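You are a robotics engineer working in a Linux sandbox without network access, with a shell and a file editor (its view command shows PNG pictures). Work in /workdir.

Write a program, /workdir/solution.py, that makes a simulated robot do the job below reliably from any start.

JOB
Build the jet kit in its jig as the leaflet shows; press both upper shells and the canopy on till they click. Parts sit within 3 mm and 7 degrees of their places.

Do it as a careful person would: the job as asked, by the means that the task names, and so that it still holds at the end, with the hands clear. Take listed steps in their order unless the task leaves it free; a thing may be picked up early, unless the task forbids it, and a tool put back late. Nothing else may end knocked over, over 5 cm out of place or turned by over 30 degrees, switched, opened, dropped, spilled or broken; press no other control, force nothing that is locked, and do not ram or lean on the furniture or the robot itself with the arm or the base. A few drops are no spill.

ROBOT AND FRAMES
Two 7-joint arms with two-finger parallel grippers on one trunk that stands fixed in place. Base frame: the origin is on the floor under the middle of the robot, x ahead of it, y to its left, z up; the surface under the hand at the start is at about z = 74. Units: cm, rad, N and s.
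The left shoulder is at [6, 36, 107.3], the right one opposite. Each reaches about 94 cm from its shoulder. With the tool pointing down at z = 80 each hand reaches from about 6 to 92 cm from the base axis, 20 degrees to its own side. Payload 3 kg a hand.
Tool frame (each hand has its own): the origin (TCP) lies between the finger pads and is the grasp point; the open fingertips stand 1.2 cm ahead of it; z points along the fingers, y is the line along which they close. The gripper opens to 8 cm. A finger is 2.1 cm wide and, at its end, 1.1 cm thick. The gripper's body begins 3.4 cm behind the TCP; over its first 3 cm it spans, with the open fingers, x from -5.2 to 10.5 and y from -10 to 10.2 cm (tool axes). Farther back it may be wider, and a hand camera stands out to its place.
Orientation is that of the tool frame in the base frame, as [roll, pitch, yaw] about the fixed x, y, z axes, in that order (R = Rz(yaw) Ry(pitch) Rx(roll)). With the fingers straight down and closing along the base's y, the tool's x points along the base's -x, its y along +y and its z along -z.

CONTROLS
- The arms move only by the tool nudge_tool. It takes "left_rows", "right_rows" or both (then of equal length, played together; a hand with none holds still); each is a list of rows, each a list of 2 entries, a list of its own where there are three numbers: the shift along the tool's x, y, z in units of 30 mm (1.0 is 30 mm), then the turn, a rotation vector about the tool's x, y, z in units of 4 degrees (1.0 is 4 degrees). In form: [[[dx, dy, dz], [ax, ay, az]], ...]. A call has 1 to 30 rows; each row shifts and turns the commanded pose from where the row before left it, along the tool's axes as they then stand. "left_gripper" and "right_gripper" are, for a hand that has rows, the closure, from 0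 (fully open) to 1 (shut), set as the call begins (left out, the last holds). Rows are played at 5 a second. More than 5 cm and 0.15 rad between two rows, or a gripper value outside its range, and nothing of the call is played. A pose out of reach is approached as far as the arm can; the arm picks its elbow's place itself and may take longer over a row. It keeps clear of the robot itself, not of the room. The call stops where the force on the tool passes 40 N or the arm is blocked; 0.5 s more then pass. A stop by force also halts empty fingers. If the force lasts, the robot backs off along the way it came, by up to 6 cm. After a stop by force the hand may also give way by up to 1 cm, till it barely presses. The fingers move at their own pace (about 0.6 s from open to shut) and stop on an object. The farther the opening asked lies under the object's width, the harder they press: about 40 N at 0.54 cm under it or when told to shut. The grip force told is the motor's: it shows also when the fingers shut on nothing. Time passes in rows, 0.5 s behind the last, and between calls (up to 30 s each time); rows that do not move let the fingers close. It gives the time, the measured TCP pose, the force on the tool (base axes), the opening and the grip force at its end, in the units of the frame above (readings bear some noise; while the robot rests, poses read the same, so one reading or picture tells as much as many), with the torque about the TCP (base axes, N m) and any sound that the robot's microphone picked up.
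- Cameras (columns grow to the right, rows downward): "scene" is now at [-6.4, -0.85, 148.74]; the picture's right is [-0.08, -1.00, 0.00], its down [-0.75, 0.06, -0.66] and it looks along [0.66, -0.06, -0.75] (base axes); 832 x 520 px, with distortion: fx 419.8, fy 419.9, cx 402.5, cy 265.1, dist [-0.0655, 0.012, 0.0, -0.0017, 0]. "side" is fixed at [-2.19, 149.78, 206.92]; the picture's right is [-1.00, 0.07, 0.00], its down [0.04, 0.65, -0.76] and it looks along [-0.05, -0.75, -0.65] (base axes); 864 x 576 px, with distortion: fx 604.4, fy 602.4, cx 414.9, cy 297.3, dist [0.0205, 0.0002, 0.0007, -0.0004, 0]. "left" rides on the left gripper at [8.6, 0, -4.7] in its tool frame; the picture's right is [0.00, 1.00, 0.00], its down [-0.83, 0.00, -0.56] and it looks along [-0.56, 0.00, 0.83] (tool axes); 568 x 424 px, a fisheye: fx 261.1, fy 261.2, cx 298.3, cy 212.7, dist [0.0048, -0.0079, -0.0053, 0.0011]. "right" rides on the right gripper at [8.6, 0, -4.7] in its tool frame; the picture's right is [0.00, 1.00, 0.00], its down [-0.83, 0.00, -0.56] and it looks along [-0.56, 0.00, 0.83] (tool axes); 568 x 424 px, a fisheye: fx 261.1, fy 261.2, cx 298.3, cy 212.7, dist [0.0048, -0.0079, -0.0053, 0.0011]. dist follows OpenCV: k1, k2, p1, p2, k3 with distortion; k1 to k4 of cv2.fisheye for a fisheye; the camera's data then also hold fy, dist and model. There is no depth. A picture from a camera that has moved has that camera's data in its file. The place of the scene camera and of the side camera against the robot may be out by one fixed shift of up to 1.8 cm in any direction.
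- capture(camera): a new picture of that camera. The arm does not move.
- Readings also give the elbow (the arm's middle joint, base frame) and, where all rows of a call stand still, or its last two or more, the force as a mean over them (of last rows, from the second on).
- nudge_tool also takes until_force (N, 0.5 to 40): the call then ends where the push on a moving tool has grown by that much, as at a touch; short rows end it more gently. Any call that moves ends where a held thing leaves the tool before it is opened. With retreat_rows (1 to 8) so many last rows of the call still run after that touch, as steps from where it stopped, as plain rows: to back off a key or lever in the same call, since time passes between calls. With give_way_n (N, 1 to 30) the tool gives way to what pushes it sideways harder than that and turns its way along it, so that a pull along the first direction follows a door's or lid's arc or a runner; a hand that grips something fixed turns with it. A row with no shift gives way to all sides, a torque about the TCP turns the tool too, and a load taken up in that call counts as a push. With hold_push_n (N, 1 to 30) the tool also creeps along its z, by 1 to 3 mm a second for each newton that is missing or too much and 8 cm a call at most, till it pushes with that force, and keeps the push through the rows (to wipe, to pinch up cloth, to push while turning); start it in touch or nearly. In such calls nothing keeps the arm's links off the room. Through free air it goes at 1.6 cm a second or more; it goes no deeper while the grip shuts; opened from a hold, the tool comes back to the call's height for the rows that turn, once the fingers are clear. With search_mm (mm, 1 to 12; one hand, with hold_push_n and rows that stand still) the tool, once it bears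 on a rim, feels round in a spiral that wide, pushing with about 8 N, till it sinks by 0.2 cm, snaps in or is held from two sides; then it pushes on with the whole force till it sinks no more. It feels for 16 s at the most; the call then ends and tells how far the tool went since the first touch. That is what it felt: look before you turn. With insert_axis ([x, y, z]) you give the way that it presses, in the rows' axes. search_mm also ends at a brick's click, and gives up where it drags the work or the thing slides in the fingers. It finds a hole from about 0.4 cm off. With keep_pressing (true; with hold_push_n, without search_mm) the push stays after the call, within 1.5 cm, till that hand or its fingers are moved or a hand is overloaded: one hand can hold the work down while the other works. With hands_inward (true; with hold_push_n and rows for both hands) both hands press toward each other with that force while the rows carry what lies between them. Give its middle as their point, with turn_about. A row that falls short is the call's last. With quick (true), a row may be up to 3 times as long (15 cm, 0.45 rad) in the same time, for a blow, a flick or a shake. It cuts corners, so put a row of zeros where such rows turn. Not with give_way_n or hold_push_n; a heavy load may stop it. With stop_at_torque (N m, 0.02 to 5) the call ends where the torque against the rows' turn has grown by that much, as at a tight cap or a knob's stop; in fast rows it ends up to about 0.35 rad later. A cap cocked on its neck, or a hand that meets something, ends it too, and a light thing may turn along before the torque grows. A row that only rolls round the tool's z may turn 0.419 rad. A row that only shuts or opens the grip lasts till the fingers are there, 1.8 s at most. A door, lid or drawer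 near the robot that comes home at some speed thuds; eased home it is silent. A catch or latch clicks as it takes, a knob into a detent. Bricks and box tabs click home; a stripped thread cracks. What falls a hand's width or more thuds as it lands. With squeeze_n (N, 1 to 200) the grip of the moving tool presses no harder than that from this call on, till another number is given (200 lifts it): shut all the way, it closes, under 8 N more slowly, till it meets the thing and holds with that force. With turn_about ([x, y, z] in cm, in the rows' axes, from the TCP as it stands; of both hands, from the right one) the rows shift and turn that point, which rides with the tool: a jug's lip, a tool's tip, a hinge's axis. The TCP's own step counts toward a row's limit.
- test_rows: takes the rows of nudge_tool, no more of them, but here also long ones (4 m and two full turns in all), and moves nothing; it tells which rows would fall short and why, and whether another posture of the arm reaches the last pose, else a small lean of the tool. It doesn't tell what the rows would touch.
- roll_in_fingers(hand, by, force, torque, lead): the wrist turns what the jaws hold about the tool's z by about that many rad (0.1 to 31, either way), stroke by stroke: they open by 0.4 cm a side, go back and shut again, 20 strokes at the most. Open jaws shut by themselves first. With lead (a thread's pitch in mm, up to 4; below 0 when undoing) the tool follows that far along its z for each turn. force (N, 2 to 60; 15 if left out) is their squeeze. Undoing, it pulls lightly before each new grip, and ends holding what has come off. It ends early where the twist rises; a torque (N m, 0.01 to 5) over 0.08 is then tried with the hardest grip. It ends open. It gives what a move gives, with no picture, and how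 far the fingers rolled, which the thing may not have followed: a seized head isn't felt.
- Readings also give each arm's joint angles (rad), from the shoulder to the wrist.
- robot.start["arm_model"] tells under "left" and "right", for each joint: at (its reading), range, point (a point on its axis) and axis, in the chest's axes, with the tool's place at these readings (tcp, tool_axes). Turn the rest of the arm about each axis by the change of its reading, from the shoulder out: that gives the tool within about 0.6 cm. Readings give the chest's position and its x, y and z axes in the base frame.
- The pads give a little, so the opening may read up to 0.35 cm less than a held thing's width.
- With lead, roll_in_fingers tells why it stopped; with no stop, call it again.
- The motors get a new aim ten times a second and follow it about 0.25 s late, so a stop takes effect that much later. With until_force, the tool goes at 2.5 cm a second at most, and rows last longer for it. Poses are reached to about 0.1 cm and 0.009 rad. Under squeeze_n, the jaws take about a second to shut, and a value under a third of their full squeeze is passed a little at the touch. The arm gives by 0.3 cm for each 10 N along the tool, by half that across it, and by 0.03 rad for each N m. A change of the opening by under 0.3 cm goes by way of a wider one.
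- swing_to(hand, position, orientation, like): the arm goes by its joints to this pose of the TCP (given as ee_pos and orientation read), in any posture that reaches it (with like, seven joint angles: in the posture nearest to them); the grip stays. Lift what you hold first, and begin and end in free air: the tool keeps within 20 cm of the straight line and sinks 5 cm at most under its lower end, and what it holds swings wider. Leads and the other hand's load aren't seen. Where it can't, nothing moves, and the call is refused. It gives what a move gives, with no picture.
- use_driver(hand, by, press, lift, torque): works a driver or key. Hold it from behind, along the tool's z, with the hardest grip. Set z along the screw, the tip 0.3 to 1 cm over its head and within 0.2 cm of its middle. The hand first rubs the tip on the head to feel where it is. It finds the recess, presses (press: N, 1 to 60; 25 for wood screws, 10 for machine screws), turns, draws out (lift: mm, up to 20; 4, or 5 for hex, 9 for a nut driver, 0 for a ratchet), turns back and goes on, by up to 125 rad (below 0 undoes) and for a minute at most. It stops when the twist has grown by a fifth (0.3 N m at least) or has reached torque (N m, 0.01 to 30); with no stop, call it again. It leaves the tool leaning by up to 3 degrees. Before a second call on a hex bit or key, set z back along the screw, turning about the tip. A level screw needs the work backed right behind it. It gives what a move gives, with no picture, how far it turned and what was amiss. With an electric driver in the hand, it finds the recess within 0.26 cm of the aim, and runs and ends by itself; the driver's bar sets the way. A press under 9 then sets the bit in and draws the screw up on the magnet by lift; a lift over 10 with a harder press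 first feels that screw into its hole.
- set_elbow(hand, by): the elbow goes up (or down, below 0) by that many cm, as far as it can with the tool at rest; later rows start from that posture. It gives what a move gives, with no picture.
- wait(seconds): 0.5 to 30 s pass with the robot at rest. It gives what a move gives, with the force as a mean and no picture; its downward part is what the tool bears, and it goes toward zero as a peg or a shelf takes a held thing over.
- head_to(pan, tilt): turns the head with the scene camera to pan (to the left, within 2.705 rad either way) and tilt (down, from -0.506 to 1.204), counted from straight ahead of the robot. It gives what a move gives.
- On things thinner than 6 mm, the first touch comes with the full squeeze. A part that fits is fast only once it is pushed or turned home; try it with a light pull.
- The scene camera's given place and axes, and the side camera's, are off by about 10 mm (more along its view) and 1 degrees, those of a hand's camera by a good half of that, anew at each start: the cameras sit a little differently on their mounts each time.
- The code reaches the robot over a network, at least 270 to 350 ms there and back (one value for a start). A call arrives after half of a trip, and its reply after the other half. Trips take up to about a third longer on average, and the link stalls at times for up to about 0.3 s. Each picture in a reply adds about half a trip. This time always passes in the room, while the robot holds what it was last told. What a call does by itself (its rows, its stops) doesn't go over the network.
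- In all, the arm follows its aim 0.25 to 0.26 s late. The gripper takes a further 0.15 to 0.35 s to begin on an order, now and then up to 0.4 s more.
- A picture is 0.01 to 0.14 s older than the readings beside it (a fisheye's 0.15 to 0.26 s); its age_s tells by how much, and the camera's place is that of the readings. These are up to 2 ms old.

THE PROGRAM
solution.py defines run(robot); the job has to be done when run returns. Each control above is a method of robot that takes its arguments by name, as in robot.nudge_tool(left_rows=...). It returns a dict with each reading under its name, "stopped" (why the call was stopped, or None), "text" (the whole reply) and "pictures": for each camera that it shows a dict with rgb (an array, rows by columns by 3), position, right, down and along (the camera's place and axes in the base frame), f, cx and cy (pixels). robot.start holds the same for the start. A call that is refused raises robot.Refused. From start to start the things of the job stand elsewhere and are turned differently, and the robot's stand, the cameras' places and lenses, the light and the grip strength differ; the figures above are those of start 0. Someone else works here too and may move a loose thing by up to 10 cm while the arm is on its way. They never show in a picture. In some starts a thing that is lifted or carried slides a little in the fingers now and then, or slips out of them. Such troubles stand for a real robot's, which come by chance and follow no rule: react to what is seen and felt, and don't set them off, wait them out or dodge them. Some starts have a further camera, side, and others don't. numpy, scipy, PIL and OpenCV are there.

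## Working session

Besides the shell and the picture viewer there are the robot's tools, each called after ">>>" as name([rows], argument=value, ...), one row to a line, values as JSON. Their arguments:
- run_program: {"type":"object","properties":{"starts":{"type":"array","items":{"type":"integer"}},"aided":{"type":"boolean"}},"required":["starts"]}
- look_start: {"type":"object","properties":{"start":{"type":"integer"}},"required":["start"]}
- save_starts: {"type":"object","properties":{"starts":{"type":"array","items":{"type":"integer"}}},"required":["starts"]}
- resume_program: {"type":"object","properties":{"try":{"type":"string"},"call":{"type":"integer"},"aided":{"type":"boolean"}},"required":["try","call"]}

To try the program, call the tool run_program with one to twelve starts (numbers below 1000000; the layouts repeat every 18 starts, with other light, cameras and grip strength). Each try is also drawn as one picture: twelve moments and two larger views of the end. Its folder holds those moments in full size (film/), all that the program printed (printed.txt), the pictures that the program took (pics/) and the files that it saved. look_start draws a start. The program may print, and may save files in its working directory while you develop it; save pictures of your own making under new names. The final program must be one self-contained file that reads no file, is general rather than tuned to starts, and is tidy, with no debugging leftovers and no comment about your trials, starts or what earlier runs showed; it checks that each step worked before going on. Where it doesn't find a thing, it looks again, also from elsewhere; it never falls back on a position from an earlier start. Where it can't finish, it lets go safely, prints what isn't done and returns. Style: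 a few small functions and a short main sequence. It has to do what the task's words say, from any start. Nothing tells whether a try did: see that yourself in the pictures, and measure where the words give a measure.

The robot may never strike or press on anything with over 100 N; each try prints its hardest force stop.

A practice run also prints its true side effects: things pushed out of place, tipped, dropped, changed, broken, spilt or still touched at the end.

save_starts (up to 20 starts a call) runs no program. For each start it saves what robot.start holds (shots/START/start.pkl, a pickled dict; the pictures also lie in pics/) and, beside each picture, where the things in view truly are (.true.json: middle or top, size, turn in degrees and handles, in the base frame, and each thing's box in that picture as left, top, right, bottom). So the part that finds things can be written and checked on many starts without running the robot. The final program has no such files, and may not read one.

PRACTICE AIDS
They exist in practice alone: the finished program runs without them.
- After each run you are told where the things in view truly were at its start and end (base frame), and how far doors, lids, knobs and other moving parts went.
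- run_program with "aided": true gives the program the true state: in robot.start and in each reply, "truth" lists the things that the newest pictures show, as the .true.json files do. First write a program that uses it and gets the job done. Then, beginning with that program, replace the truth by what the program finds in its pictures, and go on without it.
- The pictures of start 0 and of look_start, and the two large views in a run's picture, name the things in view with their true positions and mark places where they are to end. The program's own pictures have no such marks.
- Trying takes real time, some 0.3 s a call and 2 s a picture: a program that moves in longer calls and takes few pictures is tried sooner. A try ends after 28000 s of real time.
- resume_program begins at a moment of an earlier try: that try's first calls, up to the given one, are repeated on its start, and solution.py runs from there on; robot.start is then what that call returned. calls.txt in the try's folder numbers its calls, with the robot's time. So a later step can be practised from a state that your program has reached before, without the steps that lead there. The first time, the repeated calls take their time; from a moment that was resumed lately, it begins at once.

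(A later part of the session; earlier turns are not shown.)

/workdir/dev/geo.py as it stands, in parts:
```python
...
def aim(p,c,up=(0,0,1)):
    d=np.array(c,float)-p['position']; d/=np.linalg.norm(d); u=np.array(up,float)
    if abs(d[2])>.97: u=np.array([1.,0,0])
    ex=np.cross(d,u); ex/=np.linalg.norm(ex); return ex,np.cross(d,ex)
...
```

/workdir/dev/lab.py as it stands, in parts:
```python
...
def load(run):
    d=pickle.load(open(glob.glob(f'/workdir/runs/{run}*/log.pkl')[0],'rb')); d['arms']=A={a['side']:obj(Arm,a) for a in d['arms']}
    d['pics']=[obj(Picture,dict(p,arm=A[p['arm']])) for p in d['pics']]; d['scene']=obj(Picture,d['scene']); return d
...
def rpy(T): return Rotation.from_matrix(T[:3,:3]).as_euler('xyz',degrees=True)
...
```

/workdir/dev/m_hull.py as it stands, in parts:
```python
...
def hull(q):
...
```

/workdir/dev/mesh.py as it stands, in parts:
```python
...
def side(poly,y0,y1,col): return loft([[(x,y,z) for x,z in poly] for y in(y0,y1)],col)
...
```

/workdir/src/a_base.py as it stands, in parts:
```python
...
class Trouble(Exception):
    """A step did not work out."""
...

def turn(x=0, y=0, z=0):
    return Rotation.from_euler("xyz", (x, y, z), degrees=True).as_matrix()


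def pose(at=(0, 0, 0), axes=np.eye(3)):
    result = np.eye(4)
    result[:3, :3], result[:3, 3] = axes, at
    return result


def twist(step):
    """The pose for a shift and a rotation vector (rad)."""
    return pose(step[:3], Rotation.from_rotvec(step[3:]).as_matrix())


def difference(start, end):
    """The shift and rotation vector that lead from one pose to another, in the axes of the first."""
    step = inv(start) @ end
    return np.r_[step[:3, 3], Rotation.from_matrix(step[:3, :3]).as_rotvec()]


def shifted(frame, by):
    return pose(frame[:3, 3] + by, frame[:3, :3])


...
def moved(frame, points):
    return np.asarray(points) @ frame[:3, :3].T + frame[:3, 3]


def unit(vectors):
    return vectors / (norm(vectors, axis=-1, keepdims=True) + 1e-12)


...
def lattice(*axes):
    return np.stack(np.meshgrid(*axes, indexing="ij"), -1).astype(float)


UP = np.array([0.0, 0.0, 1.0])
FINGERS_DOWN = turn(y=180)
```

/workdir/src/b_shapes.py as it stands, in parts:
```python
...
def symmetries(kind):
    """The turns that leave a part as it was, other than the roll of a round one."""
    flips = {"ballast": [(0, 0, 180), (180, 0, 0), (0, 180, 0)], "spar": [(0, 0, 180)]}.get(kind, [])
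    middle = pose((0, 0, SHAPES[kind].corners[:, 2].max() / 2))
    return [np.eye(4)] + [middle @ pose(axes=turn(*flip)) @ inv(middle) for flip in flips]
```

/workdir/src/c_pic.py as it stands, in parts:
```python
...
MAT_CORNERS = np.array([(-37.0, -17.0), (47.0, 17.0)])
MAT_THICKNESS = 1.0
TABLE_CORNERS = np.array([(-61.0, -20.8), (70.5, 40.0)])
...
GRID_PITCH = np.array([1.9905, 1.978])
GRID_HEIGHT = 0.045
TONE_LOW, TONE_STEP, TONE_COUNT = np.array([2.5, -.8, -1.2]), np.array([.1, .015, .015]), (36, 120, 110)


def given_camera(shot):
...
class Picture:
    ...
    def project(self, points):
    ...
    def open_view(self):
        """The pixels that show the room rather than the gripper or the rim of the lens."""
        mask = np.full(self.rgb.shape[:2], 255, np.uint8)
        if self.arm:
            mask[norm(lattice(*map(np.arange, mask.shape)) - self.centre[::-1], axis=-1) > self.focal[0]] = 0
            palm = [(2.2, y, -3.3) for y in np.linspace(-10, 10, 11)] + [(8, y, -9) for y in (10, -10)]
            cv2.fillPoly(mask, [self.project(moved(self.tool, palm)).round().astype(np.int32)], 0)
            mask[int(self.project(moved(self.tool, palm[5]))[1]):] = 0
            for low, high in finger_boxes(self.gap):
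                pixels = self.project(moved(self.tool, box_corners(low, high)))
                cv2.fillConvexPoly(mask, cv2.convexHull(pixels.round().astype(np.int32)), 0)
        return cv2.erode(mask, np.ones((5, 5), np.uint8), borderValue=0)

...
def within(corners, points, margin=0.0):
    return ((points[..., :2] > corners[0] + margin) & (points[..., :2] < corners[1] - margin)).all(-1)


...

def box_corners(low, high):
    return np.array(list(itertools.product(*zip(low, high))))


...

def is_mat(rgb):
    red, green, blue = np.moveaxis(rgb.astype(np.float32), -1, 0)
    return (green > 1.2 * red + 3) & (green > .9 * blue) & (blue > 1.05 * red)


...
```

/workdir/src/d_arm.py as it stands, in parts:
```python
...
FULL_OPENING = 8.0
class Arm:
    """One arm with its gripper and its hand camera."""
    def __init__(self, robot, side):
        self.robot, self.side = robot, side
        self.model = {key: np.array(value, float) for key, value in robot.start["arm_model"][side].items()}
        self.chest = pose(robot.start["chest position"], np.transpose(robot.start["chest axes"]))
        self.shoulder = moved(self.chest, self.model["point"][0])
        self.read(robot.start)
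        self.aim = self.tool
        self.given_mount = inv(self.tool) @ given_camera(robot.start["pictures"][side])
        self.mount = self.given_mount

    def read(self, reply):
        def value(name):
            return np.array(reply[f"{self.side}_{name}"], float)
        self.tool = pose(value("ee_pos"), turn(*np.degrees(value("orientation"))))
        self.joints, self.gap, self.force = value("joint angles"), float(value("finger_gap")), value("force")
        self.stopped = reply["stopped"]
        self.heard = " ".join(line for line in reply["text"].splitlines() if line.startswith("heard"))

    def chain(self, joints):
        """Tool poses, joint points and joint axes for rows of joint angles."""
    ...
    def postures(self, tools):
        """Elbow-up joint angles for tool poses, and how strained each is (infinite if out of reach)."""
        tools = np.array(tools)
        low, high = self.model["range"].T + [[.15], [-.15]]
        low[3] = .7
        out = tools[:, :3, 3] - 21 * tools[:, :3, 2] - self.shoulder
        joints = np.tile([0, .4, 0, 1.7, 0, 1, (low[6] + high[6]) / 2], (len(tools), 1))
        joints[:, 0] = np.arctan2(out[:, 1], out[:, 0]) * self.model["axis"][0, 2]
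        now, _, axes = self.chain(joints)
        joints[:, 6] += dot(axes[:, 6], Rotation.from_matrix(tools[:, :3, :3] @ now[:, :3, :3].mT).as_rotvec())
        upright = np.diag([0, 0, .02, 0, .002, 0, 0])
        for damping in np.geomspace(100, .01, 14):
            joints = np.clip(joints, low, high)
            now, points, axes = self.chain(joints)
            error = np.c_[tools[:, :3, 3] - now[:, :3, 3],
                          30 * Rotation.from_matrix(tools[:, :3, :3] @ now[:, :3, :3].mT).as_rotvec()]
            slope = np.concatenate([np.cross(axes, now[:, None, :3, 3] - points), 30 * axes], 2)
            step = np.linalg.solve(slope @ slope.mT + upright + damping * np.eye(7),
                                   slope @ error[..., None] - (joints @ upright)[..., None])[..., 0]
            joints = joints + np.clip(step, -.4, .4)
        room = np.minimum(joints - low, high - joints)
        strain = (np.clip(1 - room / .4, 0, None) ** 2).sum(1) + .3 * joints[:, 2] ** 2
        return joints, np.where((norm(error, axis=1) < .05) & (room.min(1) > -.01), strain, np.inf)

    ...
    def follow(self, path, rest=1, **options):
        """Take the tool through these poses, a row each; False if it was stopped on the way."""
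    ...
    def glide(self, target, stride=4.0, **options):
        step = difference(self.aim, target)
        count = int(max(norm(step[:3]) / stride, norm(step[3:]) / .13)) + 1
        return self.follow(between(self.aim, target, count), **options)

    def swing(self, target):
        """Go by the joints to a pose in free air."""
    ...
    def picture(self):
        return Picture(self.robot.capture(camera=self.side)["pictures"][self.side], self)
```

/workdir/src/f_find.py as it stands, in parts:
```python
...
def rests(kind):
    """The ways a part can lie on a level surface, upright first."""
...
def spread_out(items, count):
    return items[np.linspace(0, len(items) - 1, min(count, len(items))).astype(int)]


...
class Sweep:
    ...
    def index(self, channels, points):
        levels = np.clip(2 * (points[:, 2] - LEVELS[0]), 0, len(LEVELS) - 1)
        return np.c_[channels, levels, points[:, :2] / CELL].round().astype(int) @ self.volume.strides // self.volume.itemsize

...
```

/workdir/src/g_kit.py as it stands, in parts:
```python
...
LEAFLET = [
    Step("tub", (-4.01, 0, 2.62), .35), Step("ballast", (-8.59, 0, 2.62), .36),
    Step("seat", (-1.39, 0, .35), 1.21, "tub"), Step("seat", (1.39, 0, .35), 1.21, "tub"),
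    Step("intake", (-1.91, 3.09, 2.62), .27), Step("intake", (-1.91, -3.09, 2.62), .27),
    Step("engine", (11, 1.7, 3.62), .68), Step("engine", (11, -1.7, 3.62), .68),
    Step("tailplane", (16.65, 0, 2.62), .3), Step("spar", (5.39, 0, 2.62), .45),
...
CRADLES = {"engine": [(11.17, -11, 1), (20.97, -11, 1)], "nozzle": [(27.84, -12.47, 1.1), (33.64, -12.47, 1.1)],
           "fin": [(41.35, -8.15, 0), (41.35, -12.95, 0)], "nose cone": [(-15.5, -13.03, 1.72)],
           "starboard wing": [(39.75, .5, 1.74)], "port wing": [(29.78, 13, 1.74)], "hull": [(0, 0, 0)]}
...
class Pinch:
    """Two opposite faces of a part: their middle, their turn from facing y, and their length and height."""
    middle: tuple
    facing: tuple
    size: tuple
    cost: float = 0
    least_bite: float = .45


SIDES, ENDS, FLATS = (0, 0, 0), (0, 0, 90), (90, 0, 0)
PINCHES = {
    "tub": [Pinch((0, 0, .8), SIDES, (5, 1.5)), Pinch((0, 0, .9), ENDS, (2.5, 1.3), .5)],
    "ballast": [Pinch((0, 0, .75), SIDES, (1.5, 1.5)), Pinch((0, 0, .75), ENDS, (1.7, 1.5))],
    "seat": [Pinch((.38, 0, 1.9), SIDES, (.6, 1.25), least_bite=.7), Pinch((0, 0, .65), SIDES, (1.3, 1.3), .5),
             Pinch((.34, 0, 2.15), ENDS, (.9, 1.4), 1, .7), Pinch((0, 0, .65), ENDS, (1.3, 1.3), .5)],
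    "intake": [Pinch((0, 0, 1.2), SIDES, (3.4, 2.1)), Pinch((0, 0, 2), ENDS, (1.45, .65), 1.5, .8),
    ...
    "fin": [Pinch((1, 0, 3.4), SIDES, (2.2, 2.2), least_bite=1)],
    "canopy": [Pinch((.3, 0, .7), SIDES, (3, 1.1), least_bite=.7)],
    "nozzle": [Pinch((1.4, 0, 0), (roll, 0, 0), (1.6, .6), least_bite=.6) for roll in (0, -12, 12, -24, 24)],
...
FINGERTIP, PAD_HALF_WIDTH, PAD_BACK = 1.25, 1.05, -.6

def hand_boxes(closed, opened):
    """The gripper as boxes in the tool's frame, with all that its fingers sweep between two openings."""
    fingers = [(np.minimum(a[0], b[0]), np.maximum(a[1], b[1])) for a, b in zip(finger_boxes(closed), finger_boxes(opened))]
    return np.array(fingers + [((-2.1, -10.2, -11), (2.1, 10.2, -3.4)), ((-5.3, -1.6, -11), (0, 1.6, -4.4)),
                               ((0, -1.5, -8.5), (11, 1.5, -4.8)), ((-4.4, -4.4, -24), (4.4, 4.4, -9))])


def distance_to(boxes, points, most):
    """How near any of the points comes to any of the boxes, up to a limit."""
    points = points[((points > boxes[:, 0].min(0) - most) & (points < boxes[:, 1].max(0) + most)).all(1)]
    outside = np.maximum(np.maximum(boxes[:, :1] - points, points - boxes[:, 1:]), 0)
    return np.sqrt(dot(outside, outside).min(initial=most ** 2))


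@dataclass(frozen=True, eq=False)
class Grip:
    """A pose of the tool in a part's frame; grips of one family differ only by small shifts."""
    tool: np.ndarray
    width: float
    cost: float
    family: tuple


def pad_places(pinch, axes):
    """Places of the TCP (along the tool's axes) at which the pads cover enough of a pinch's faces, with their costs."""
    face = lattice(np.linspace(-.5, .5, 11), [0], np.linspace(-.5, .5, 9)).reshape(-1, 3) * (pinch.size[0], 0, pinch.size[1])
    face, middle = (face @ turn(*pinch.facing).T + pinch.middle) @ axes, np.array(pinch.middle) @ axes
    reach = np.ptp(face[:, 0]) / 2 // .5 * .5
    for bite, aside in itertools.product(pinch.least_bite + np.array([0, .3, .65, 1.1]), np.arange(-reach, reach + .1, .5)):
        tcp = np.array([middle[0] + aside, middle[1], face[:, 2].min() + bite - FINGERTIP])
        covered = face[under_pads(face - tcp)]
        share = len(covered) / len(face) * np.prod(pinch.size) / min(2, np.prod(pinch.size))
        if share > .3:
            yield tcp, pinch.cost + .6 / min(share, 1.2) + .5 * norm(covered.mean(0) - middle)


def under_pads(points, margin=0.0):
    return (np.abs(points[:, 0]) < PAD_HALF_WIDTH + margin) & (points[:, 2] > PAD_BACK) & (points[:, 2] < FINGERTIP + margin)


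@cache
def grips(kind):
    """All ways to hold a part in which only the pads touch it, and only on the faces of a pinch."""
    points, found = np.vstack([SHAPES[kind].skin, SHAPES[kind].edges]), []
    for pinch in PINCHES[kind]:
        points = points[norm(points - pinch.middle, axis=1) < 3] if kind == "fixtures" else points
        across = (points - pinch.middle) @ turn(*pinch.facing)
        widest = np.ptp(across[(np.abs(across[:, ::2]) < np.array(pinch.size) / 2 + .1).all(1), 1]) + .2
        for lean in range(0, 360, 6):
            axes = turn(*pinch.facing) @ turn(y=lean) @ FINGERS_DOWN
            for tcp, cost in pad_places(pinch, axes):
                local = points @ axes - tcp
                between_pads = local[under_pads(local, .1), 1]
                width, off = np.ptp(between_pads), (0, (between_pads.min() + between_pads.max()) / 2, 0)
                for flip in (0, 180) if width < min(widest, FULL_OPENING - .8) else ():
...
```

```bash
cd /workdir; python3 - <<'E'
p='/workdir/src/a_base.py'; s=open(p).read()
s=s.replace("def turn(x=0, y=0, z=0):","@cache\ndef turn(x=0, y=0, z=0):")
open(p,'w').write(s)
p='/workdir/src/c_pic.py'; s=open(p).read()
a=s.index("def box_corners("); b=s.index("def is_mat(")
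s=s[:a]+'''def box_corners(boxes):
    """The corners of boxes that are given by their lowest and highest ones."""
    return boxes[:, list(itertools.product((0, 1), repeat=3)), (0, 1, 2)]


def finger_boxes(closed, opened):
    """All that the fingers sweep between two openings, as boxes in the tool's frame."""
    one = FINGER + np.array([(0, closed / 2, 0), (0, opened / 2, 0)])
    return np.concatenate([one, np.sort(one * (1, -1, 1), axis=1)])


'''+s[b:]
s=s.replace('''            for low, high in finger_boxes(self.gap):
                pixels = self.project(moved(self.tool, box_corners(low, high)))
''','''            for pixels in self.project(moved(self.tool, box_corners(finger_boxes(self.gap, self.gap)))):
''')
s=s.replace("GRID_HEIGHT = 0.045\n",'''GRID_HEIGHT = 0.045
FINGER = np.array([((-1.05, inner, back), (1.05, outer, front)) for front, back, inner, outer in
                   ((1.25, .3, 0, 1.12), (.3, -.6, 0, 1.4), (-.6, -1.4, .05, 1.9), (-1.4, -3.4, .7, 2.7))])
''')
open(p,'w').write(s)
p='/workdir/src/g_kit.py'; s=open(p).read()
a=s.index("def hand_boxes("); b=s.index("def distance_to(")
s=s[:a].rstrip()+'''
PALM = np.array([((-2.1, -10.2, -11), (2.1, 10.2, -3.4)), ((-5.3, -1.6, -11), (0, 1.6, -4.4)),
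                 ((0, -1.5, -8.5), (11, 1.5, -4.8)), ((-4.4, -4.4, -24), (4.4, 4.4, -9))])
LEAST_PLAY = .7


def hand_boxes(closed, opened):
    return np.concatenate([finger_boxes(closed, opened), PALM])


'''+s[b:]
a=s.index("@dataclass(frozen=True, eq=False)\nclass Grip")
s=s[:a]+'''@dataclass(frozen=True, eq=False)
class Grip:
    """A pose of the tool in a part's frame."""
    tool: np.ndarray
    width: float
    cost: float


def pad_places(pinch, axes):
    """Places of the TCP (along the tool's axes) at which the pads cover enough of a pinch's faces, with their costs."""
    face = lattice(np.linspace(-.5, .5, 11), [0], np.linspace(-.5, .5, 9)).reshape(-1, 3) * (pinch.size[0], 0, pinch.size[1])
    face, middle = (face @ turn(*pinch.facing).T + pinch.middle) @ axes, np.array(pinch.middle) @ axes
    reach = min(np.ptp(face[:, 0]) / 2 // .5 * .5, 1.5)
    for bite, aside in itertools.product(pinch.least_bite + np.array([0, .25, .55, .95]), np.arange(-reach, reach + .1, .5)):
        tcp = np.array([middle[0] + aside, middle[1], face[:, 2].min() + bite - FINGERTIP])
        covered = face[under_pads(face - tcp)]
        share = len(covered) / len(face) * np.prod(pinch.size) / min(2, np.prod(pinch.size))
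        if share > .3:
            yield tcp, pinch.cost + .6 / min(share, 1.2) + .5 * norm(covered.mean(0) - middle)


def under_pads(points, margin=0.0):
    return (np.abs(points[:, 0]) < PAD_HALF_WIDTH + margin) & (points[:, 2] > PAD_BACK) & (points[:, 2] < FINGERTIP + margin)


@cache
def grips(kind, pinch, lean):
    """The ways to take a pinch with a leaning tool in which only the pads touch the part; a list for each camera side."""
    points, axes = np.vstack([SHAPES[kind].skin, SHAPES[kind].edges]), pinch.axes(lean)
    points = points[norm(points - pinch.middle, axis=1) < (3 if kind == "fixtures" else 12)]
    across = (points - pinch.middle) @ turn(*pinch.facing)
    widest = np.ptp(across[(np.abs(across[:, ::2]) < np.array(pinch.size) / 2 + .1).all(1), 1]) + .2
    found = {0: [], 180: []}
    for tcp, cost in sorted(pad_places(pinch, axes), key=lambda entry: entry[1]):
        local = points @ axes - tcp
        ends = np.sort(local[under_pads(local, .1), 1])[[0, -1]]
        width, off = np.ptp(ends), (0, ends.mean(), 0)
        boxes = hand_boxes(width + LEAST_PLAY, width + LEAST_PLAY)
        for flip in found if width < min(widest, FULL_OPENING - LEAST_PLAY) else ():
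            if distance_to(boxes, (local - off) @ turn(z=flip), .3) > .25:
                found[flip].append(Grip(pose(axes @ (tcp + off), axes @ turn(z=flip)), width, cost))
    return [family for family in found.values() if family]
'''
s=s.replace('''    least_bite: float = .45

''','''    least_bite: float = .45

    def axes(self, lean):
        return turn(*self.facing) @ turn(y=lean) @ FINGERS_DOWN

''',1)
open(p,'w').write(s)
E
cat > src/h_bench.py <<'E'


# ---------------------------------------------------------------- the bench, and moving about over it

def rim(corners, z):
    ring = corners[[[0, 0], [1, 0], [1, 1], [0, 1], [0, 0]], (0, 1)]
    points = np.vstack([np.linspace(a, b, int(norm(b - a) / .4)) for a, b in zip(ring, ring[1:])])
    return np.c_[points, np.full(len(points), z)]


MAT_RIM = rim(MAT_CORNERS, 0)
SURROUNDINGS = np.vstack([rim(TABLE_CORNERS, -MAT_THICKNESS),
                          [(x, 20 + .66 * z, z - MAT_THICKNESS) for x in range(-18, 30) for z in range(26)]])
TALLEST_LOOSE = 3.5


@dataclass(eq=False)
class Thing:
    """A part, where it is (None if that isn't known), and the step that it fulfils once it is fitted."""
    kind: str
    where: np.ndarray = None
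    step: Step = None

    @property
    def shape(self):
        return SHAPES[self.kind]

    @property
    def centre(self):
        return moved(self.where, self.shape.centre)

    @property
    def cloud(self):
        return moved(self.where, self.shape.cloud)


class Bench:
    """The arms, the frames of the mat and the table, and all things on them."""

    def __init__(self, robot):
        self.robot, self.arms = robot, [Arm(robot, side) for side in ("left", "right")]
        self.mat = self.table = pose((62, 0, 75), turn(z=-90))
        self.fixtures, self.hull = Thing("fixtures"), Thing("hull")
        self.parts = [Thing(step.kind) for step in LEAFLET]

    def known(self, *without):
        return [thing for thing in [self.fixtures, self.hull, *self.parts] if thing.where is not None and thing not in without]

    def loose(self, *without):
        return [thing for thing in self.known(self.fixtures, self.hull, *without) if not thing.step]

    def host(self, step):
        return next(thing for thing in [self.hull, *self.parts] if thing.kind == step.host)

    def place(self, step):
        host = self.host(step)
        frame = host.where if host is self.hull or host.step else self.place(next(s for s in LEAFLET if s.kind == host.kind))
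        return frame @ pose(step.at)

    def rides_on_mat(self, thing):
        points = moved(inv(self.mat), thing.cloud)
        return points[:, 2].min() > -.2 and within(MAT_CORNERS, points.mean(0))

    def shift_mat(self, mat):
        for thing in [thing for thing in self.known() if self.rides_on_mat(thing)]:
            thing.where = mat @ inv(self.mat) @ thing.where
        self.mat = mat

    def ground(self, points):
        """The height of what lies under points: the mat, the table or the floor."""
        table = np.where(within(TABLE_CORNERS, moved(inv(self.table), points)), self.table[2, 3] - MAT_THICKNESS, 0)
        return np.where(within(MAT_CORNERS, moved(inv(self.mat), points)), self.mat[2, 3], table)

    def obstacles(self, *without):
        return np.vstack([moved(self.mat, MAT_RIM), moved(self.table, SURROUNDINGS), *(t.cloud for t in self.known(*without))])

    def in_the_way(self, point, *without):
        """The triangles of the things that may hide what is near a point."""
        triangles = np.concatenate([NOTHING, *(moved(thing.where, thing.shape.triangles) for thing in self.known(*without))])
        sizes = norm(np.ptp(triangles, axis=1), axis=1)
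        return triangles[(norm(triangles.mean(1) - point, axis=1) < 9 + sizes / 2) & (sizes > .5)]

    def room(self, tool, boxes, cloud, most):
        """The clearance of boxes that ride on the tool, up to a limit."""
        corners = moved(tool, box_corners(boxes))
        height = (corners[..., 2] - self.ground(corners)).min()
        return min(height, distance_to(boxes, moved(inv(tool), cloud), most)) if height > 0 else 0

    def route(self, arm, target, boxes, cloud):
        """Poses that lead up, round in the arm's natural way, and down to a target, no higher than is safe."""
        (goal,), _ = arm.postures([target])
        arc = arm.chain(np.linspace(arm.joints, goal, 60))[0]
        shares = np.linspace(0, 1, 60)[:, None]
        errors = (1 - shares) * difference(arc[0], arm.aim) + shares * difference(arc[-1], target)
        arc = np.array([frame @ twist(error) for frame, error in zip(arc, errors)])
        arc[:, 2, 3] = np.linspace(arm.aim[2, 3], target[2, 3], 60)
        for height in np.arange(arc[:, 2, 3].min(), self.mat[2, 3] + 45, 1.5):
            arc[:, 2, 3] = np.maximum(arc[:, 2, 3], height)
            lowest = (arc[:, 2, :3] @ box_corners(boxes).reshape(-1, 3).T + arc[:, 2, 3:]).min()
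            if lowest > self.mat[2, 3] + TALLEST_LOOSE and all(self.room(tool, boxes, cloud, 2) > 1.5 for tool in arc[::2]):
                break
        return list(arc)

    def travel(self, arm, target, load=None, **options):
        """Take a hand, and the thing that it holds, through free air to a pose."""
        for other in self.arms:
            if other is not arm and norm(other.aim[:3, 3] - other.parking[:3, 3]) > 1:
                self.park(other)
        boxes = hand_boxes(0, max(arm.gap, options.get("opening", 0)))
        if load:
            held = moved(inv(arm.aim) @ load.where, load.shape.corners)
            boxes = np.concatenate([boxes, [(held.min(0), held.max(0))]])
        arc = self.route(arm, target, boxes, self.obstacles(load))
        if not arm.follow(paced([arm.aim, arc[0]]) + paced(arc) + paced([arc[-1], target]), **options):
            if arm.stopped or not (arm.swing(shifted(arc[-1], 3 * UP)) and arm.glide(target)):
                raise Trouble(f"the {arm.side} hand did not get through: {arm.stopped}")

    def park(self, arm):
        arc = self.route(arm, arm.parking, hand_boxes(0, arm.gap), self.obstacles())
        arm.follow(paced([arm.aim, arc[0]]) + paced(arc[:30]))
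        if not arm.swing(arm.parking):
            raise Trouble(f"the {arm.side} arm cannot get out of the way")

    def viewpoint(self, arm, eye, point, spin=None):
        """A free tool pose with the camera at the eye and the point in plain view, or None; spin is a wish for its yaw."""
        turns = np.array(list(itertools.product(range(0, 360, 15), (0, 18, 34))))
        tools = np.array([pose(axes=turn(z=yaw) @ turn(y=pitch) @ FINGERS_DOWN) for yaw, pitch in turns])
        tools[:, :3, 3] = eye - tools[:, :3, :3] @ arm.mount[:3, 3]
        rays = unit((inv(tools @ arm.mount) @ np.r_[point, 1])[:, :3])
        off = np.hypot(np.degrees(np.arcsin(rays[:, 0])) / 45, (np.degrees(np.arctan2(rays[:, 1], rays[:, 2])) + 17) / 20)
        joints, strain = arm.postures(tools)
        detour = np.abs(joints - arm.joints).sum(1) if spin is None else np.abs((turns[:, 0] - spin + 180) % 360 - 180) / 30
        costs, cloud = np.where(off < 1, strain + off ** 2 + detour, np.inf), self.obstacles()
        return next((tools[i] for i in costs.argsort() if costs[i] < np.inf
                     and self.room(tools[i], hand_boxes(0, FULL_OPENING), cloud, 3) > 2), None)

    def view(self, arm, eye, point, spin=None):
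        """A list with the picture of a point from an eye, empty if the camera cannot get there."""
        tool = self.viewpoint(arm, eye, point, spin)
        if tool is None:
            return []
        self.travel(arm, tool, opening=FULL_OPENING)
        return [arm.picture()]

    def handiest(self, point):
        """The arm that is best placed to work at a point."""
        def awkwardness(arm):
            reach = norm((point - arm.shoulder)[:2])
            return max(reach - 65, 0) + 3 * max(38 - reach, 0) + 8 * (arm.aim[2, 3] > arm.parking[2, 3] - 1) + reach / 100
        return min(self.arms, key=awkwardness)

    def views_of(self, point, height, count=3, arm=None):
        """Pictures of a point from several sides."""
        arm, pictures = arm or self.handiest(point), []
        inward = unit((arm.shoulder - point) * (1, 1, 0))
        for yaw, aside, above in ((115, .6, 1), (0, .6, 1), (-115, .6, 1), (0, 0, 1.1), (70, .8, 1), (-70, .8, 1), (180, .6, 1),
                                  (0, 1, 1.1), (0, .5, 1.5), (60, .7, 1.5), (-60, .7, 1.5)):
            if len(pictures) < count:
                pictures += self.view(arm, point + height * (turn(z=yaw) @ inward * aside + above * UP), point)
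        return pictures


def paced(path):
    """Poses along a path, a row apart, that end with a pause; none if the path leads nowhere."""
    steps = np.array([difference(a, b) for a, b in zip(path, path[1:])])
    rows = np.r_[0, np.cumsum(np.maximum(norm(steps[:, :3], axis=1) / 4, norm(steps[:, 3:], axis=1) / .13) + 1e-9)]
    places = np.interp(np.linspace(0, rows[-1], int(rows[-1]) + 2)[1:], rows, np.arange(len(path)) * (1 - 1e-9))
    return [path[int(at)] @ twist(steps[int(at)] * (at % 1)) for at in places] + [path[-1]] if rows[-1] > 1e-4 else []
E
cat > src/j_plan.py <<'E'


# ---------------------------------------------------------------- choosing grips and places

LEAST_ROOM = .1


@dataclass
class Plan:
    """An arm and a grip that take a part from a start to a goal, and the shift from there to where its last stroke begins."""
    arm: Arm
    grip: Grip
    start: np.ndarray
    goal: np.ndarray
    stroke: np.ndarray

    def stations(self):
        taken, left = self.start @ self.grip.tool, self.goal @ self.grip.tool
        return [taken, left, shifted(left, self.stroke), shifted(taken, 5 * UP), shifted(left, self.stroke + 3 * UP)]


def families(kind, start, goal):
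    """The grips, in lists of like ones, with which the tool points down both at a start and at a goal."""
    for same, pinch, lean in itertools.product(symmetries(kind), PINCHES[kind], range(0, 360, 6)):
        downward = -np.array([(start @ same)[2, :3], goal[2, :3]]) @ pinch.axes(lean)[:, 2]
        if downward.min() > .45:
            for family in grips(kind, pinch, lean):
                yield start @ same, family, 4 * (1 - downward).sum()


def tightness(bench, plan, cloud):
    boxes, cost = hand_boxes(plan.grip.width, plan.grip.width + LEAST_PLAY), 0
    for tool in plan.stations()[:3]:
        room = bench.room(tool, boxes, cloud, .6)
        if room < LEAST_ROOM:
            return np.inf
        cost += .25 / room - .25 / .6
    return cost


def best_plan(bench, thing, start, goal, stroke=UP):
    """The easiest way to take a thing from one pose to another in one grip, or None."""
    choices, options = list(families(thing.kind, start, goal)), []
    for arm in bench.arms if choices else ():
        stations = [Plan(arm, family[0], begin, goal, stroke).stations() for begin, family, _ in choices]
        strains = arm.postures(np.reshape(stations, (-1, 4, 4)))[1].reshape(len(choices), -1).max(1)
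        options += [(strain + leaning + grip.cost, Plan(arm, grip, begin, goal, stroke))
                    for strain, (begin, family, leaning) in zip(strains, choices) if strain < np.inf for grip in family]
    cloud, best, least = bench.obstacles(thing), None, np.inf
    cloud = cloud[np.minimum(*(norm(cloud - moved(end, PINCHES[thing.kind][0].middle), axis=1) for end in (start, goal))) < 24]
    for cost, plan in sorted(options, key=lambda option: option[0]):
        if cost < least:
            cost += tightness(bench, plan, cloud)
        if cost < least and np.isfinite(plan.arm.postures(plan.stations())[1]).all():
            best, least = plan, cost
    return best


def fitting_plan(bench, thing, start, step):
    goal = bench.place(step)
    return best_plan(bench, thing, start, goal, -goal[:3, :3] @ step.way * (step.depth + 1))


def open_places(bench, thing, rest):
    """Poses on the mat where a part can lie in a rest, clear of other things and of the jet to be; the handiest first."""
    taken = np.vstack([other.cloud for other in bench.known(thing)]
                      + [moved(bench.place(step), SHAPES[step.kind].cloud) for step in LEAFLET if "wing" not in step.kind])
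    origin, size = MAT_CORNERS[0] - 12, (np.ptp(MAT_CORNERS, axis=0) + 24) / CELL
    free = within(MAT_CORNERS, origin + CELL * lattice(*map(np.arange, size)), 1 - thing.shape.radius / 2.2).astype(np.uint8)
    free[tuple(np.clip((moved(inv(bench.mat), taken)[:, :2] - origin) / CELL, 0, size - 1).astype(int).T)] = 0
    room, now, found = cv2.distanceTransform(free, cv2.DIST_L2, 3) * CELL, inv(bench.mat) @ thing.where, []
    spots = lattice(*(np.arange(low + 2, high - 1.9) for low, high in MAT_CORNERS.T), [0]).reshape(-1, 3)
    handy = moved(inv(bench.mat), (55, 0, 75))
    rest = shifted(rest, -moved(rest, thing.shape.centre) * (1, 1, 0))
    heading = Rotation.from_matrix(now[:3, :3] @ rest[:3, :3].T).as_quat()
    for yaw in range(-180, 180, 30):
        axes = turn(z=yaw + np.degrees(2 * np.arctan2(heading[2], heading[3])))
        outline = spread_out(moved(rest, thing.shape.edges), 80) @ axes.T
        least = room[tuple(((spots[:, None] + outline)[..., :2] - origin).T.__truediv__(CELL).astype(int))].min(0)
        costs = (4 / np.clip(least, .1, 4) + abs(yaw) / 150 + norm(spots - handy, axis=1) / 20
                 + norm(spots - moved(now, thing.shape.centre), axis=1) / 40)
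        for _ in range(4):
            best = np.where(least > .8, costs, np.inf).argmin()
            if least[best] > .8:
                found.append((costs[best], bench.mat @ pose(spots[best], axes) @ rest))
            least[norm(spots - spots[best], axis=1) < 8] = 0
    return [where for _, where in sorted(found, key=lambda entry: entry[0])]


def interim_plan(bench, thing, step):
    """A way to put a part down where it can be fitted from, or else at least more upright; None if there is none."""
    upright, fallback = rests(thing.kind)[0], None
    nearer = [rest for rest in rests(thing.kind)[1:] if rest[2, 2] > thing.where[2, 2] + .5 and thing.kind not in ROUND]
    tilts = (0,) if thing.where[2, 2] > .8 else (0, 8, 16)
    for rest, tilt in itertools.product([upright] + nearer, tilts):
        for goal in open_places(bench, thing, rest)[:24]:
            plan = best_plan(bench, thing, thing.where, tipped_back(thing, goal, tilt))
            if plan and (rest is not upright or fitting_plan(bench, thing, goal, step)):
                return plan
            fallback = fallback or (plan if thing.where[2, 2] < .8 else None)
    return fallback


def tipped_back(thing, goal, angle):
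    """A resting pose tipped a little toward the way that the thing lies now, so that the hand has less far to turn."""
    axis = unit(np.cross(goal[:3, :3] @ thing.where[2, :3], UP))
    tipped = pose(goal[:3, 3], Rotation.from_rotvec(np.radians(angle) * axis).as_matrix() @ goal[:3, :3])
    return shifted(tipped, UP * (moved(goal, thing.shape.corners)[:, 2].min() - moved(tipped, thing.shape.corners)[:, 2].min()))
E
python3 - <<'E'
p='/workdir/src/d_arm.py'; s=open(p).read()
s=s.replace('''        self.read(robot.start)
''','''        self.parking = pose(self.shoulder + (36, 0, 30), turn(y=150))
        self.read(robot.start)
''')
open(p,'w').write(s)
p='/workdir/src/j_plan.py'; s=open(p).read()
s=s.replace("room[tuple(((spots[:, None] + outline)[..., :2] - origin).T.__truediv__(CELL).astype(int))].min(0)","room[tuple((((spots[:, None] + outline)[..., :2] - origin) / CELL).astype(int).T)].min(0)")
open(p,'w').write(s)
E
cat >> dev/lab.py <<'E'
class Fake:
    def __init__(s,n): s.start=pickle.load(open(f'/workdir/shots/{n%18}/start.pkl','rb'))
OFFS={0:(0,0),1:(10,10),2:(-5,-5),3:(-15,5),4:(-10,15),5:(-5,5),6:(0,10),7:(-10,0),8:(0,10),9:(10,0),10:(-20,10),11:(0,0),12:(-10,5),13:(-20,15),14:(10,10),15:(-15,5),16:(0,10),17:(10,0)}
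def fake_bench(n,found):
    b=Bench(Fake(n)); dx,dy=OFFS[n%18]; b.mat=b.table=pose((65.5+dx,dy,75),turn(z=-90)); b.fixtures.where=b.hull.where=b.mat
    found=list(found)+[(k,b.mat@pose(a)) for k,A in CRADLES.items() for a in A if k!='hull' and k not in [f[0] for f in found]]
    for k,w in found: next(t for t in b.parts if t.kind==k and t.where is None).where=w
    return b
def describe(b,p):
    a,g=p.stations()[:2]; f=lambda T:f'{np.degrees(np.arccos(-T[2,2])):.0f}'; cl=None
    return f"{p.arm.side[0]} w{p.grip.width:.1f} c{p.grip.cost:.1f} lean{f(a)}/{f(g)}"
E
cat > /tmp/t2.py <<'E'
exec(open('/workdir/dev/lab.py').read())
for r in map(int,sys.argv[1:]):
    b=fake_bench(r,pickle.load(open(f'/tmp/found{r}.pkl','rb'))); t0=time.time(); o=f'== {r%18} {OFFS[r%18]}'
    for t in b.parts:
        if t.kind in('ballast','tub') and t.where[2,2]<.8: t.where=pose(t.centre*(1,1,0)+UP*b.ground(t.centre),turn(z=rpy(t.where)[2]))
    for st in LEAFLET:
        t=next(t for t in b.parts if t.kind==st.kind and not t.step)
        if st.kind=='tailplane':
            rs=next(t for t in b.parts if t.kind=='rear shell'); ss=next(s for s in LEAFLET if s.kind=='rear shell'); t1=time.time(); p=interim_plan(b,rs,ss)
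            o+=f' | ASIDE {time.time()-t1:.0f}s '+(describe(b,p)+f' {(inv(b.mat)@p.goal)[:2,3].round(1)} {rpy(inv(b.mat)@p.goal)[2]:.0f}' if p else 'NONE')
            if p: rs.where=p.goal
        t1=time.time(); p=fitting_plan(b,t,t.where,st)
        if p is None:
            q=interim_plan(b,t,st); o+=f' | {st.kind} @{moved(inv(b.mat),t.centre).round()} VIA {time.time()-t1:.0f}s '+(describe(b,q) if q else 'NONE')
        else:
            cl=b.obstacles(t); rm=min(b.room(T,hand_boxes(p.grip.width,p.grip.width+.7),cl,.6) for T in p.stations()[:3])
            if len(sys.argv)==2 or rm<.2 or p.stations()[0][2,2]>-.9: o+=f' | {st.kind} {describe(b,p)} r{rm:.2f}'
        t.where=b.place(st); t.step=st
    print(o,f'{time.time()-t0:.0f}s',flush=True)
E
export OMP_NUM_THREADS=1 OPENBLAS_NUM_THREADS=1; python3 /tmp/t2.py 18
```

```text
== 0 (0, 0) | tub l w5.5 c1.5 lean1/0 r0.33 | ballast l w1.7 c1.4 lean0/0 r0.41 | seat l w1.4 c0.8 lean2/0 r0.16 | seat l w1.4 c0.8 lean2/0 r0.20 | intake l w4.5 c2.1 lean0/0 r0.60 | intake l w4.5 c2.1 lean1/0 r0.60 | engine r w6.6 c1.0 lean0/0 r0.17 | engine l w6.6 c1.0 lean0/0 r0.17 | ASIDE 2s l w2.3 c2.1 lean31/30 [-15.8  13. ] 0 | tailplane l w2.4 c1.4 lean6/6 r0.60 | spar l w2.8 c1.2 lean0/0 r0.60 | front shell l w3.9 c0.8 lean6/6 r0.60 | rear shell l w2.3 c0.8 lean0/0 r0.60 | fin r w0.4 c0.5 lean0/0 r0.60 | fin r w0.4 c0.5 lean0/0 r0.60 | canopy @[-39. -16.  -0.] VIA 12s NONE | nozzle @[ 29. -12.   1.] VIA 39s r w2.3 c0.8 lean6/6 | nozzle @[ 35. -12.   1.] VIA 162s NONE | nose cone l w3.4 c0.9 lean0/0 r0.45 | starboard wing r w5.9 c1.2 lean6/6 r0.43 | port wing r w5.9 c1.2 lean0/0 r0.43 263s
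```

```bash
cd /workdir; cat > /tmp/t3.py <<'E'
exec(open('/workdir/dev/lab.py').read())
r=18; b=fake_bench(r,pickle.load(open(f'/tmp/found{r}.pkl','rb')))
for st in LEAFLET:
    t=next(t for t in b.parts if t.kind==st.kind and not t.step)
    if st.kind=='nozzle':
        cl=b.obstacles(t); goal=b.place(st); out=[]
        for begin,fam,c in families(t.kind,t.where,goal):
            for g in fam:
                p=Plan(b.arms[1],g,begin,goal,goal[:3,0]*2.5); R=[b.room(T,hand_boxes(g.width,g.width+.7),cl,.6) for T in p.stations()[:3]]
                out.append((min(R),np.round(R,2),g.tool[:3,3].round(2),g.tool[:3,2].round(2),g.tool[:3,0].round(1),p))
        out.sort(key=lambda x:-x[0])
        for x in out[:8]: print(*x[1:5],b.arms[1].postures(x[5].stations())[1].round(1))
        print()
    t.where=b.place(st); t.step=st
E
python3 /tmp/t3.py
```

```text
[0.47 0.3  0.6 ] [ 2.34 -0.    1.05] [-0.67  0.   -0.74] [-0.7  0.   0.7] [inf inf inf inf inf]
[0.28 0.26 0.6 ] [2.61 0.   0.81] [-0.59  0.   -0.81] [-0.8  0.   0.6] [inf inf inf  0. inf]
[0.51 0.26 0.6 ] [2.2 0.  1.1] [-0.59  0.   -0.81] [-0.8  0.   0.6] [inf inf inf  0. inf]
[0.38 0.24 0.6 ] [2.49 0.   0.88] [-0.5   0.   -0.87] [-0.9  0.   0.5] [inf inf inf  0. inf]
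[0.51 0.24 0.6 ] [2.05 0.   1.13] [-0.5   0.   -0.87] [-0.9  0.   0.5] [inf inf inf  0. inf]
[0.22 0.21 0.6 ] [2.18 0.   0.86] [-0.67  0.   -0.74] [-0.7  0.   0.7] [inf inf inf inf inf]
[0.26 0.2  0.6 ] [2.05 0.   0.9 ] [-0.59  0.   -0.81] [-0.8  0.   0.6] [inf inf inf  0. inf]
[0.22 0.19 0.6 ] [1.8 0.  1.2] [-0.67  0.   -0.74] [-0.7  0.   0.7] [inf inf inf inf inf]

[0.05 0.   0.  ] [1.4 0.  0.7] [ 0.  0. -1.] [-1.  0. -0.] [0.  0.6 0.4 0.  0.4]
[0. 0. 0.] [1.4 0.  0.4] [ 0.  0. -1.] [-1.  0. -0.] [0.  0.6 0.4 0.  0.4]
[0. 0. 0.] [1.4 0.  0. ] [ 0.  0. -1.] [-1.  0. -0.] [0.  0.6 0.4 0.  0.4]
[0.3 0.  0. ] [1.4  0.   0.95] [ 0.  0. -1.] [-1.  0. -0.] [0.  0.6 0.4 0.  0.4]
[0.05 0.   0.  ] [1.9 0.  0.7] [ 0.  0. -1.] [-1.  0. -0.] [0.  0.6 0.4 0.  0.4]
[0.05 0.   0.  ] [0.9 0.  0.7] [ 0.  0. -1.] [-1.  0. -0.] [0.  0.6 0.5 0.  0.5]
[0. 0. 0.] [1.9 0.  0.4] [ 0.  0. -1.] [-1.  0. -0.] [0.  0.6 0.4 0.  0.4]
[0. 0. 0.] [0.9 0.  0.4] [ 0.  0. -1.] [-1.  0. -0.] [0.  0.6 0.5 0.  0.5]
```

```bash
cd /workdir; ls runs/019_start0; grep -n "swing_to" runs/019_start0/calls.txt | tail -12 | cut -c1-330; cat > /tmp/t3.py <<'E'
exec(open('/workdir/dev/lab.py').read())
b=Bench(Fake(0)); M=pose((65.5,0,75),turn(z=-90))
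for a in b.arms:
  print(a.model['range'].T)
  for at in((30,-12.5,2),(21,1.7,4.8)):
    for flip in(0,180):
        T=M@pose(at,turn(y=35)@FINGERS_DOWN@turn(z=flip)); q,s=a.postures([T]); print(a.side,at,flip,q[0],s, difference(a.chain(q)[0][0],T))
E
python3 /tmp/t3.py
```

```text
calls.txt
film
film.png
pics
printed.txt
solution.py
390:390 767.0 s swing_to
394:394 773.3 s swing_to
398:398 779.8 s swing_to
400:400 784.6 s swing_to
410:410 802.5 s swing_to
426:426 828.7 s swing_to
436:436 846.0 s swing_to
452:452 873.7 s swing_to
453:453 877.4 s swing_to
463:463 895.2 s swing_to
475:475 917.5 s swing_to
476:476 922.5 s swing_to
[[-2.86 -1.73 -2.86  0.1  -2.86 -0.58 -3.65]
 [ 2.86  1.73  2.86  3.04  2.86  3.12  2.08]]
left (30, -12.5, 2) 0 [ 0.56  1.98 -0.53  0.3   0.67  2.21  0.14] [inf] [ 18.14 -36.83 -27.79  -1.    -0.66   0.82]
left (30, -12.5, 2) 180 [ 1.17  1.98 -0.3   0.3  -1.    3.05 -3.9 ] [inf] [-14.4  -15.42 -30.25  -0.     1.68   0.46]
left (21, 1.7, 4.8) 0 [ 0.38  1.98 -0.54  0.3   0.77  2.29  0.09] [inf] [ 16.87 -38.89 -28.36  -1.27  -0.61   0.82]
left (21, 1.7, 4.8) 180 [ 0.94  1.98 -0.07  0.3  -0.87  2.19 -3.9 ] [inf] [-19.9  -18.27 -27.73  -0.02   0.98  -0.11]
[[-2.86 -1.73 -2.86  0.1  -2.86 -0.58 -3.65]
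 [ 2.86  1.73  2.86  3.04  2.86  3.12  2.08]]
right (30, -12.5, 2) 0 [-0.15  0.48  0.15  2.34  1.06  0.63  0.59] [inf] [-0.05 -0.06  0.06  0.   -0.    0.  ]
right (30, -12.5, 2) 180 [-0.16  0.48  0.16  2.34  1.06  0.63 -2.55] [inf] [ 0.06  0.07  0.06 -0.    0.    0.  ]
right (21, 1.7, 4.8) 0 [-0.02  0.68  0.18  1.88  0.84  0.7   0.99] [inf] [-0.09 -0.06  0.08  0.   -0.    0.  ]
right (21, 1.7, 4.8) 180 [-0.03  0.68  0.18  1.88  0.83  0.69 -2.14] [inf] [ 0.1   0.07  0.09 -0.    0.    0.  ]
```

```bash
cd /workdir; python3 - <<'E'
p='/workdir/src/d_arm.py'; s=open(p).read()
s=s.replace('''        upright = np.diag([0, 0, .02, 0, .002, 0, 0])
        for damping in np.geomspace(100, .01, 14):
''','''        for damping in np.geomspace(100, .01, 14):
            upright = np.diag([0, 0, .02, 0, .002, 0, 0]) * (damping > .05)
''')
open(p,'w').write(s)
p='/workdir/src/g_kit.py'; s=open(p).read()
s=s.replace('''"canopy": [Pinch((.3, 0, .7), SIDES, (3, 1.1), least_bite=.7)],''','''"canopy": [Pinch((.3, 0, .7), SIDES, (3, 1.1), least_bite=.7), Pinch((.5, 0, 1.2), SIDES, (3, .7), 1.5)],''')
open(p,'w').write(s)
p='/workdir/src/j_plan.py'; s=open(p).read()
s=s.replace("    stroke: np.ndarray\n","    stroke: np.ndarray\n    cost: float = 0\n")
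a=s.index("def best_plan("); b=s.index("def fitting_plan(")
s=s[:a]+'''def best_plan(bench, thing, start, goal, stroke=UP):
    """The easiest way to take a thing from one pose to another in one grip, or None."""
    choices, plans = list(families(thing.kind, start, goal)), []
    for arm in bench.arms if choices else ():
        stations = [Plan(arm, family[0], begin, goal, stroke).stations() for begin, family, _ in choices]
        strains = arm.postures(np.reshape(stations, (-1, 4, 4)))[1].reshape(len(choices), -1).max(1)
        plans += [Plan(arm, grip, begin, goal, stroke, strain + leaning + grip.cost)
                  for strain, (begin, family, leaning) in zip(strains, choices) if strain < np.inf for grip in family]
    cloud, best, least = bench.obstacles(thing), None, np.inf
    cloud = cloud[np.minimum(*(norm(cloud - moved(end, PINCHES[thing.kind][0].middle), axis=1) for end in (start, goal))) < 24]
    for plan in sorted(plans, key=lambda plan: plan.cost):
        if plan.cost < least:
            plan.cost += tightness(bench, plan, cloud)
        if plan.cost < least and np.isfinite(plan.arm.postures(plan.stations())[1]).all():
            best, least = plan, plan.cost
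    return best


'''+s[b:]
a=s.index("def interim_plan("); b=s.index("def tipped_back(")
s=s[:a]+'''def interim_plan(bench, thing, step):
    """A way to put a part down where it can be fitted from, or else at least more upright; None if there is none."""
    upright, fallen, found = rests(thing.kind)[0], thing.where[2, 2] < .7, []
    nearer = [rest for rest in rests(thing.kind)[1:] if rest[2, 2] > thing.where[2, 2] + .5]
    for rest, tilt in itertools.product([upright] + nearer, (0, 8, 16) if fallen else (0,)):
        for goal in open_places(bench, thing, rest)[:24]:
            plan = best_plan(bench, thing, thing.where, tipped_back(thing, goal, tilt))
            sequel = plan and rest is upright and fitting_plan(bench, thing, goal, step)
            if sequel or (plan and fallen):
                plan.cost += (sequel.cost if sequel else 20) + norm(goal[:3, 3] - thing.where[:3, 3]) / 20
                found.append(plan)
            if sum(plan.cost < 20 for plan in found) == 5:
                break
        if found:
            return min(found, key=lambda plan: plan.cost)
    return None


'''+s[b:]
s=s.replace('''costs = (4 / np.clip(least, .1, 4) + abs(yaw) / 150 + norm(spots - handy, axis=1) / 20
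                 + norm(spots - moved(now, thing.shape.centre), axis=1) / 40)''','''costs = (2 / np.clip(least, .1, 4) + abs(yaw) / 150 + norm(spots - handy, axis=1) / 20
                 + norm(spots - moved(now, thing.shape.centre), axis=1) / 25)''')
open(p,'w').write(s)
E
export OMP_NUM_THREADS=1 OPENBLAS_NUM_THREADS=1; timeout 550 python3 /tmp/t2.py 18 21 22 25 28 > /tmp/o1 & timeout 550 python3 /tmp/t2.py 24 31 19 27 35 > /tmp/o2; wait; cat /tmp/o1 /tmp/o2
```

```text
== 0 (0, 0) | seat l w1.4 c0.8 lean2/0 r0.16 | engine r w6.6 c1.0 lean0/0 r0.17 | engine l w6.6 c1.0 lean0/0 r0.17 | ASIDE 4s r w2.3 c0.8 lean1/0 [-9.7 -7.6] -30 | canopy @[-39. -16.  -0.] VIA 25s NONE | nozzle r w2.2 c1.6 lean30/30 r0.24 | nozzle @[ 35. -12.   1.] VIA 228s NONE 322s
== 6 (0, 10) | seat l w1.4 c0.8 lean1/0 r0.16 | seat @[-21. -19.  -0.] VIA 21s r w1.4 c2.7 lean60/22 | intake @[-40.  16.  -0.] VIA 10s NONE | engine l w6.6 c1.0 lean0/0 r0.17 | engine l w6.6 c1.0 lean0/0 r0.17 | ASIDE 3s l w2.3 c1.1 lean12/12 [-7.8 14. ] -0 | nozzle r w2.2 c1.6 lean30/30 r0.24 | nozzle @[ 35. -12.   1.] VIA 220s NONE 318s
```

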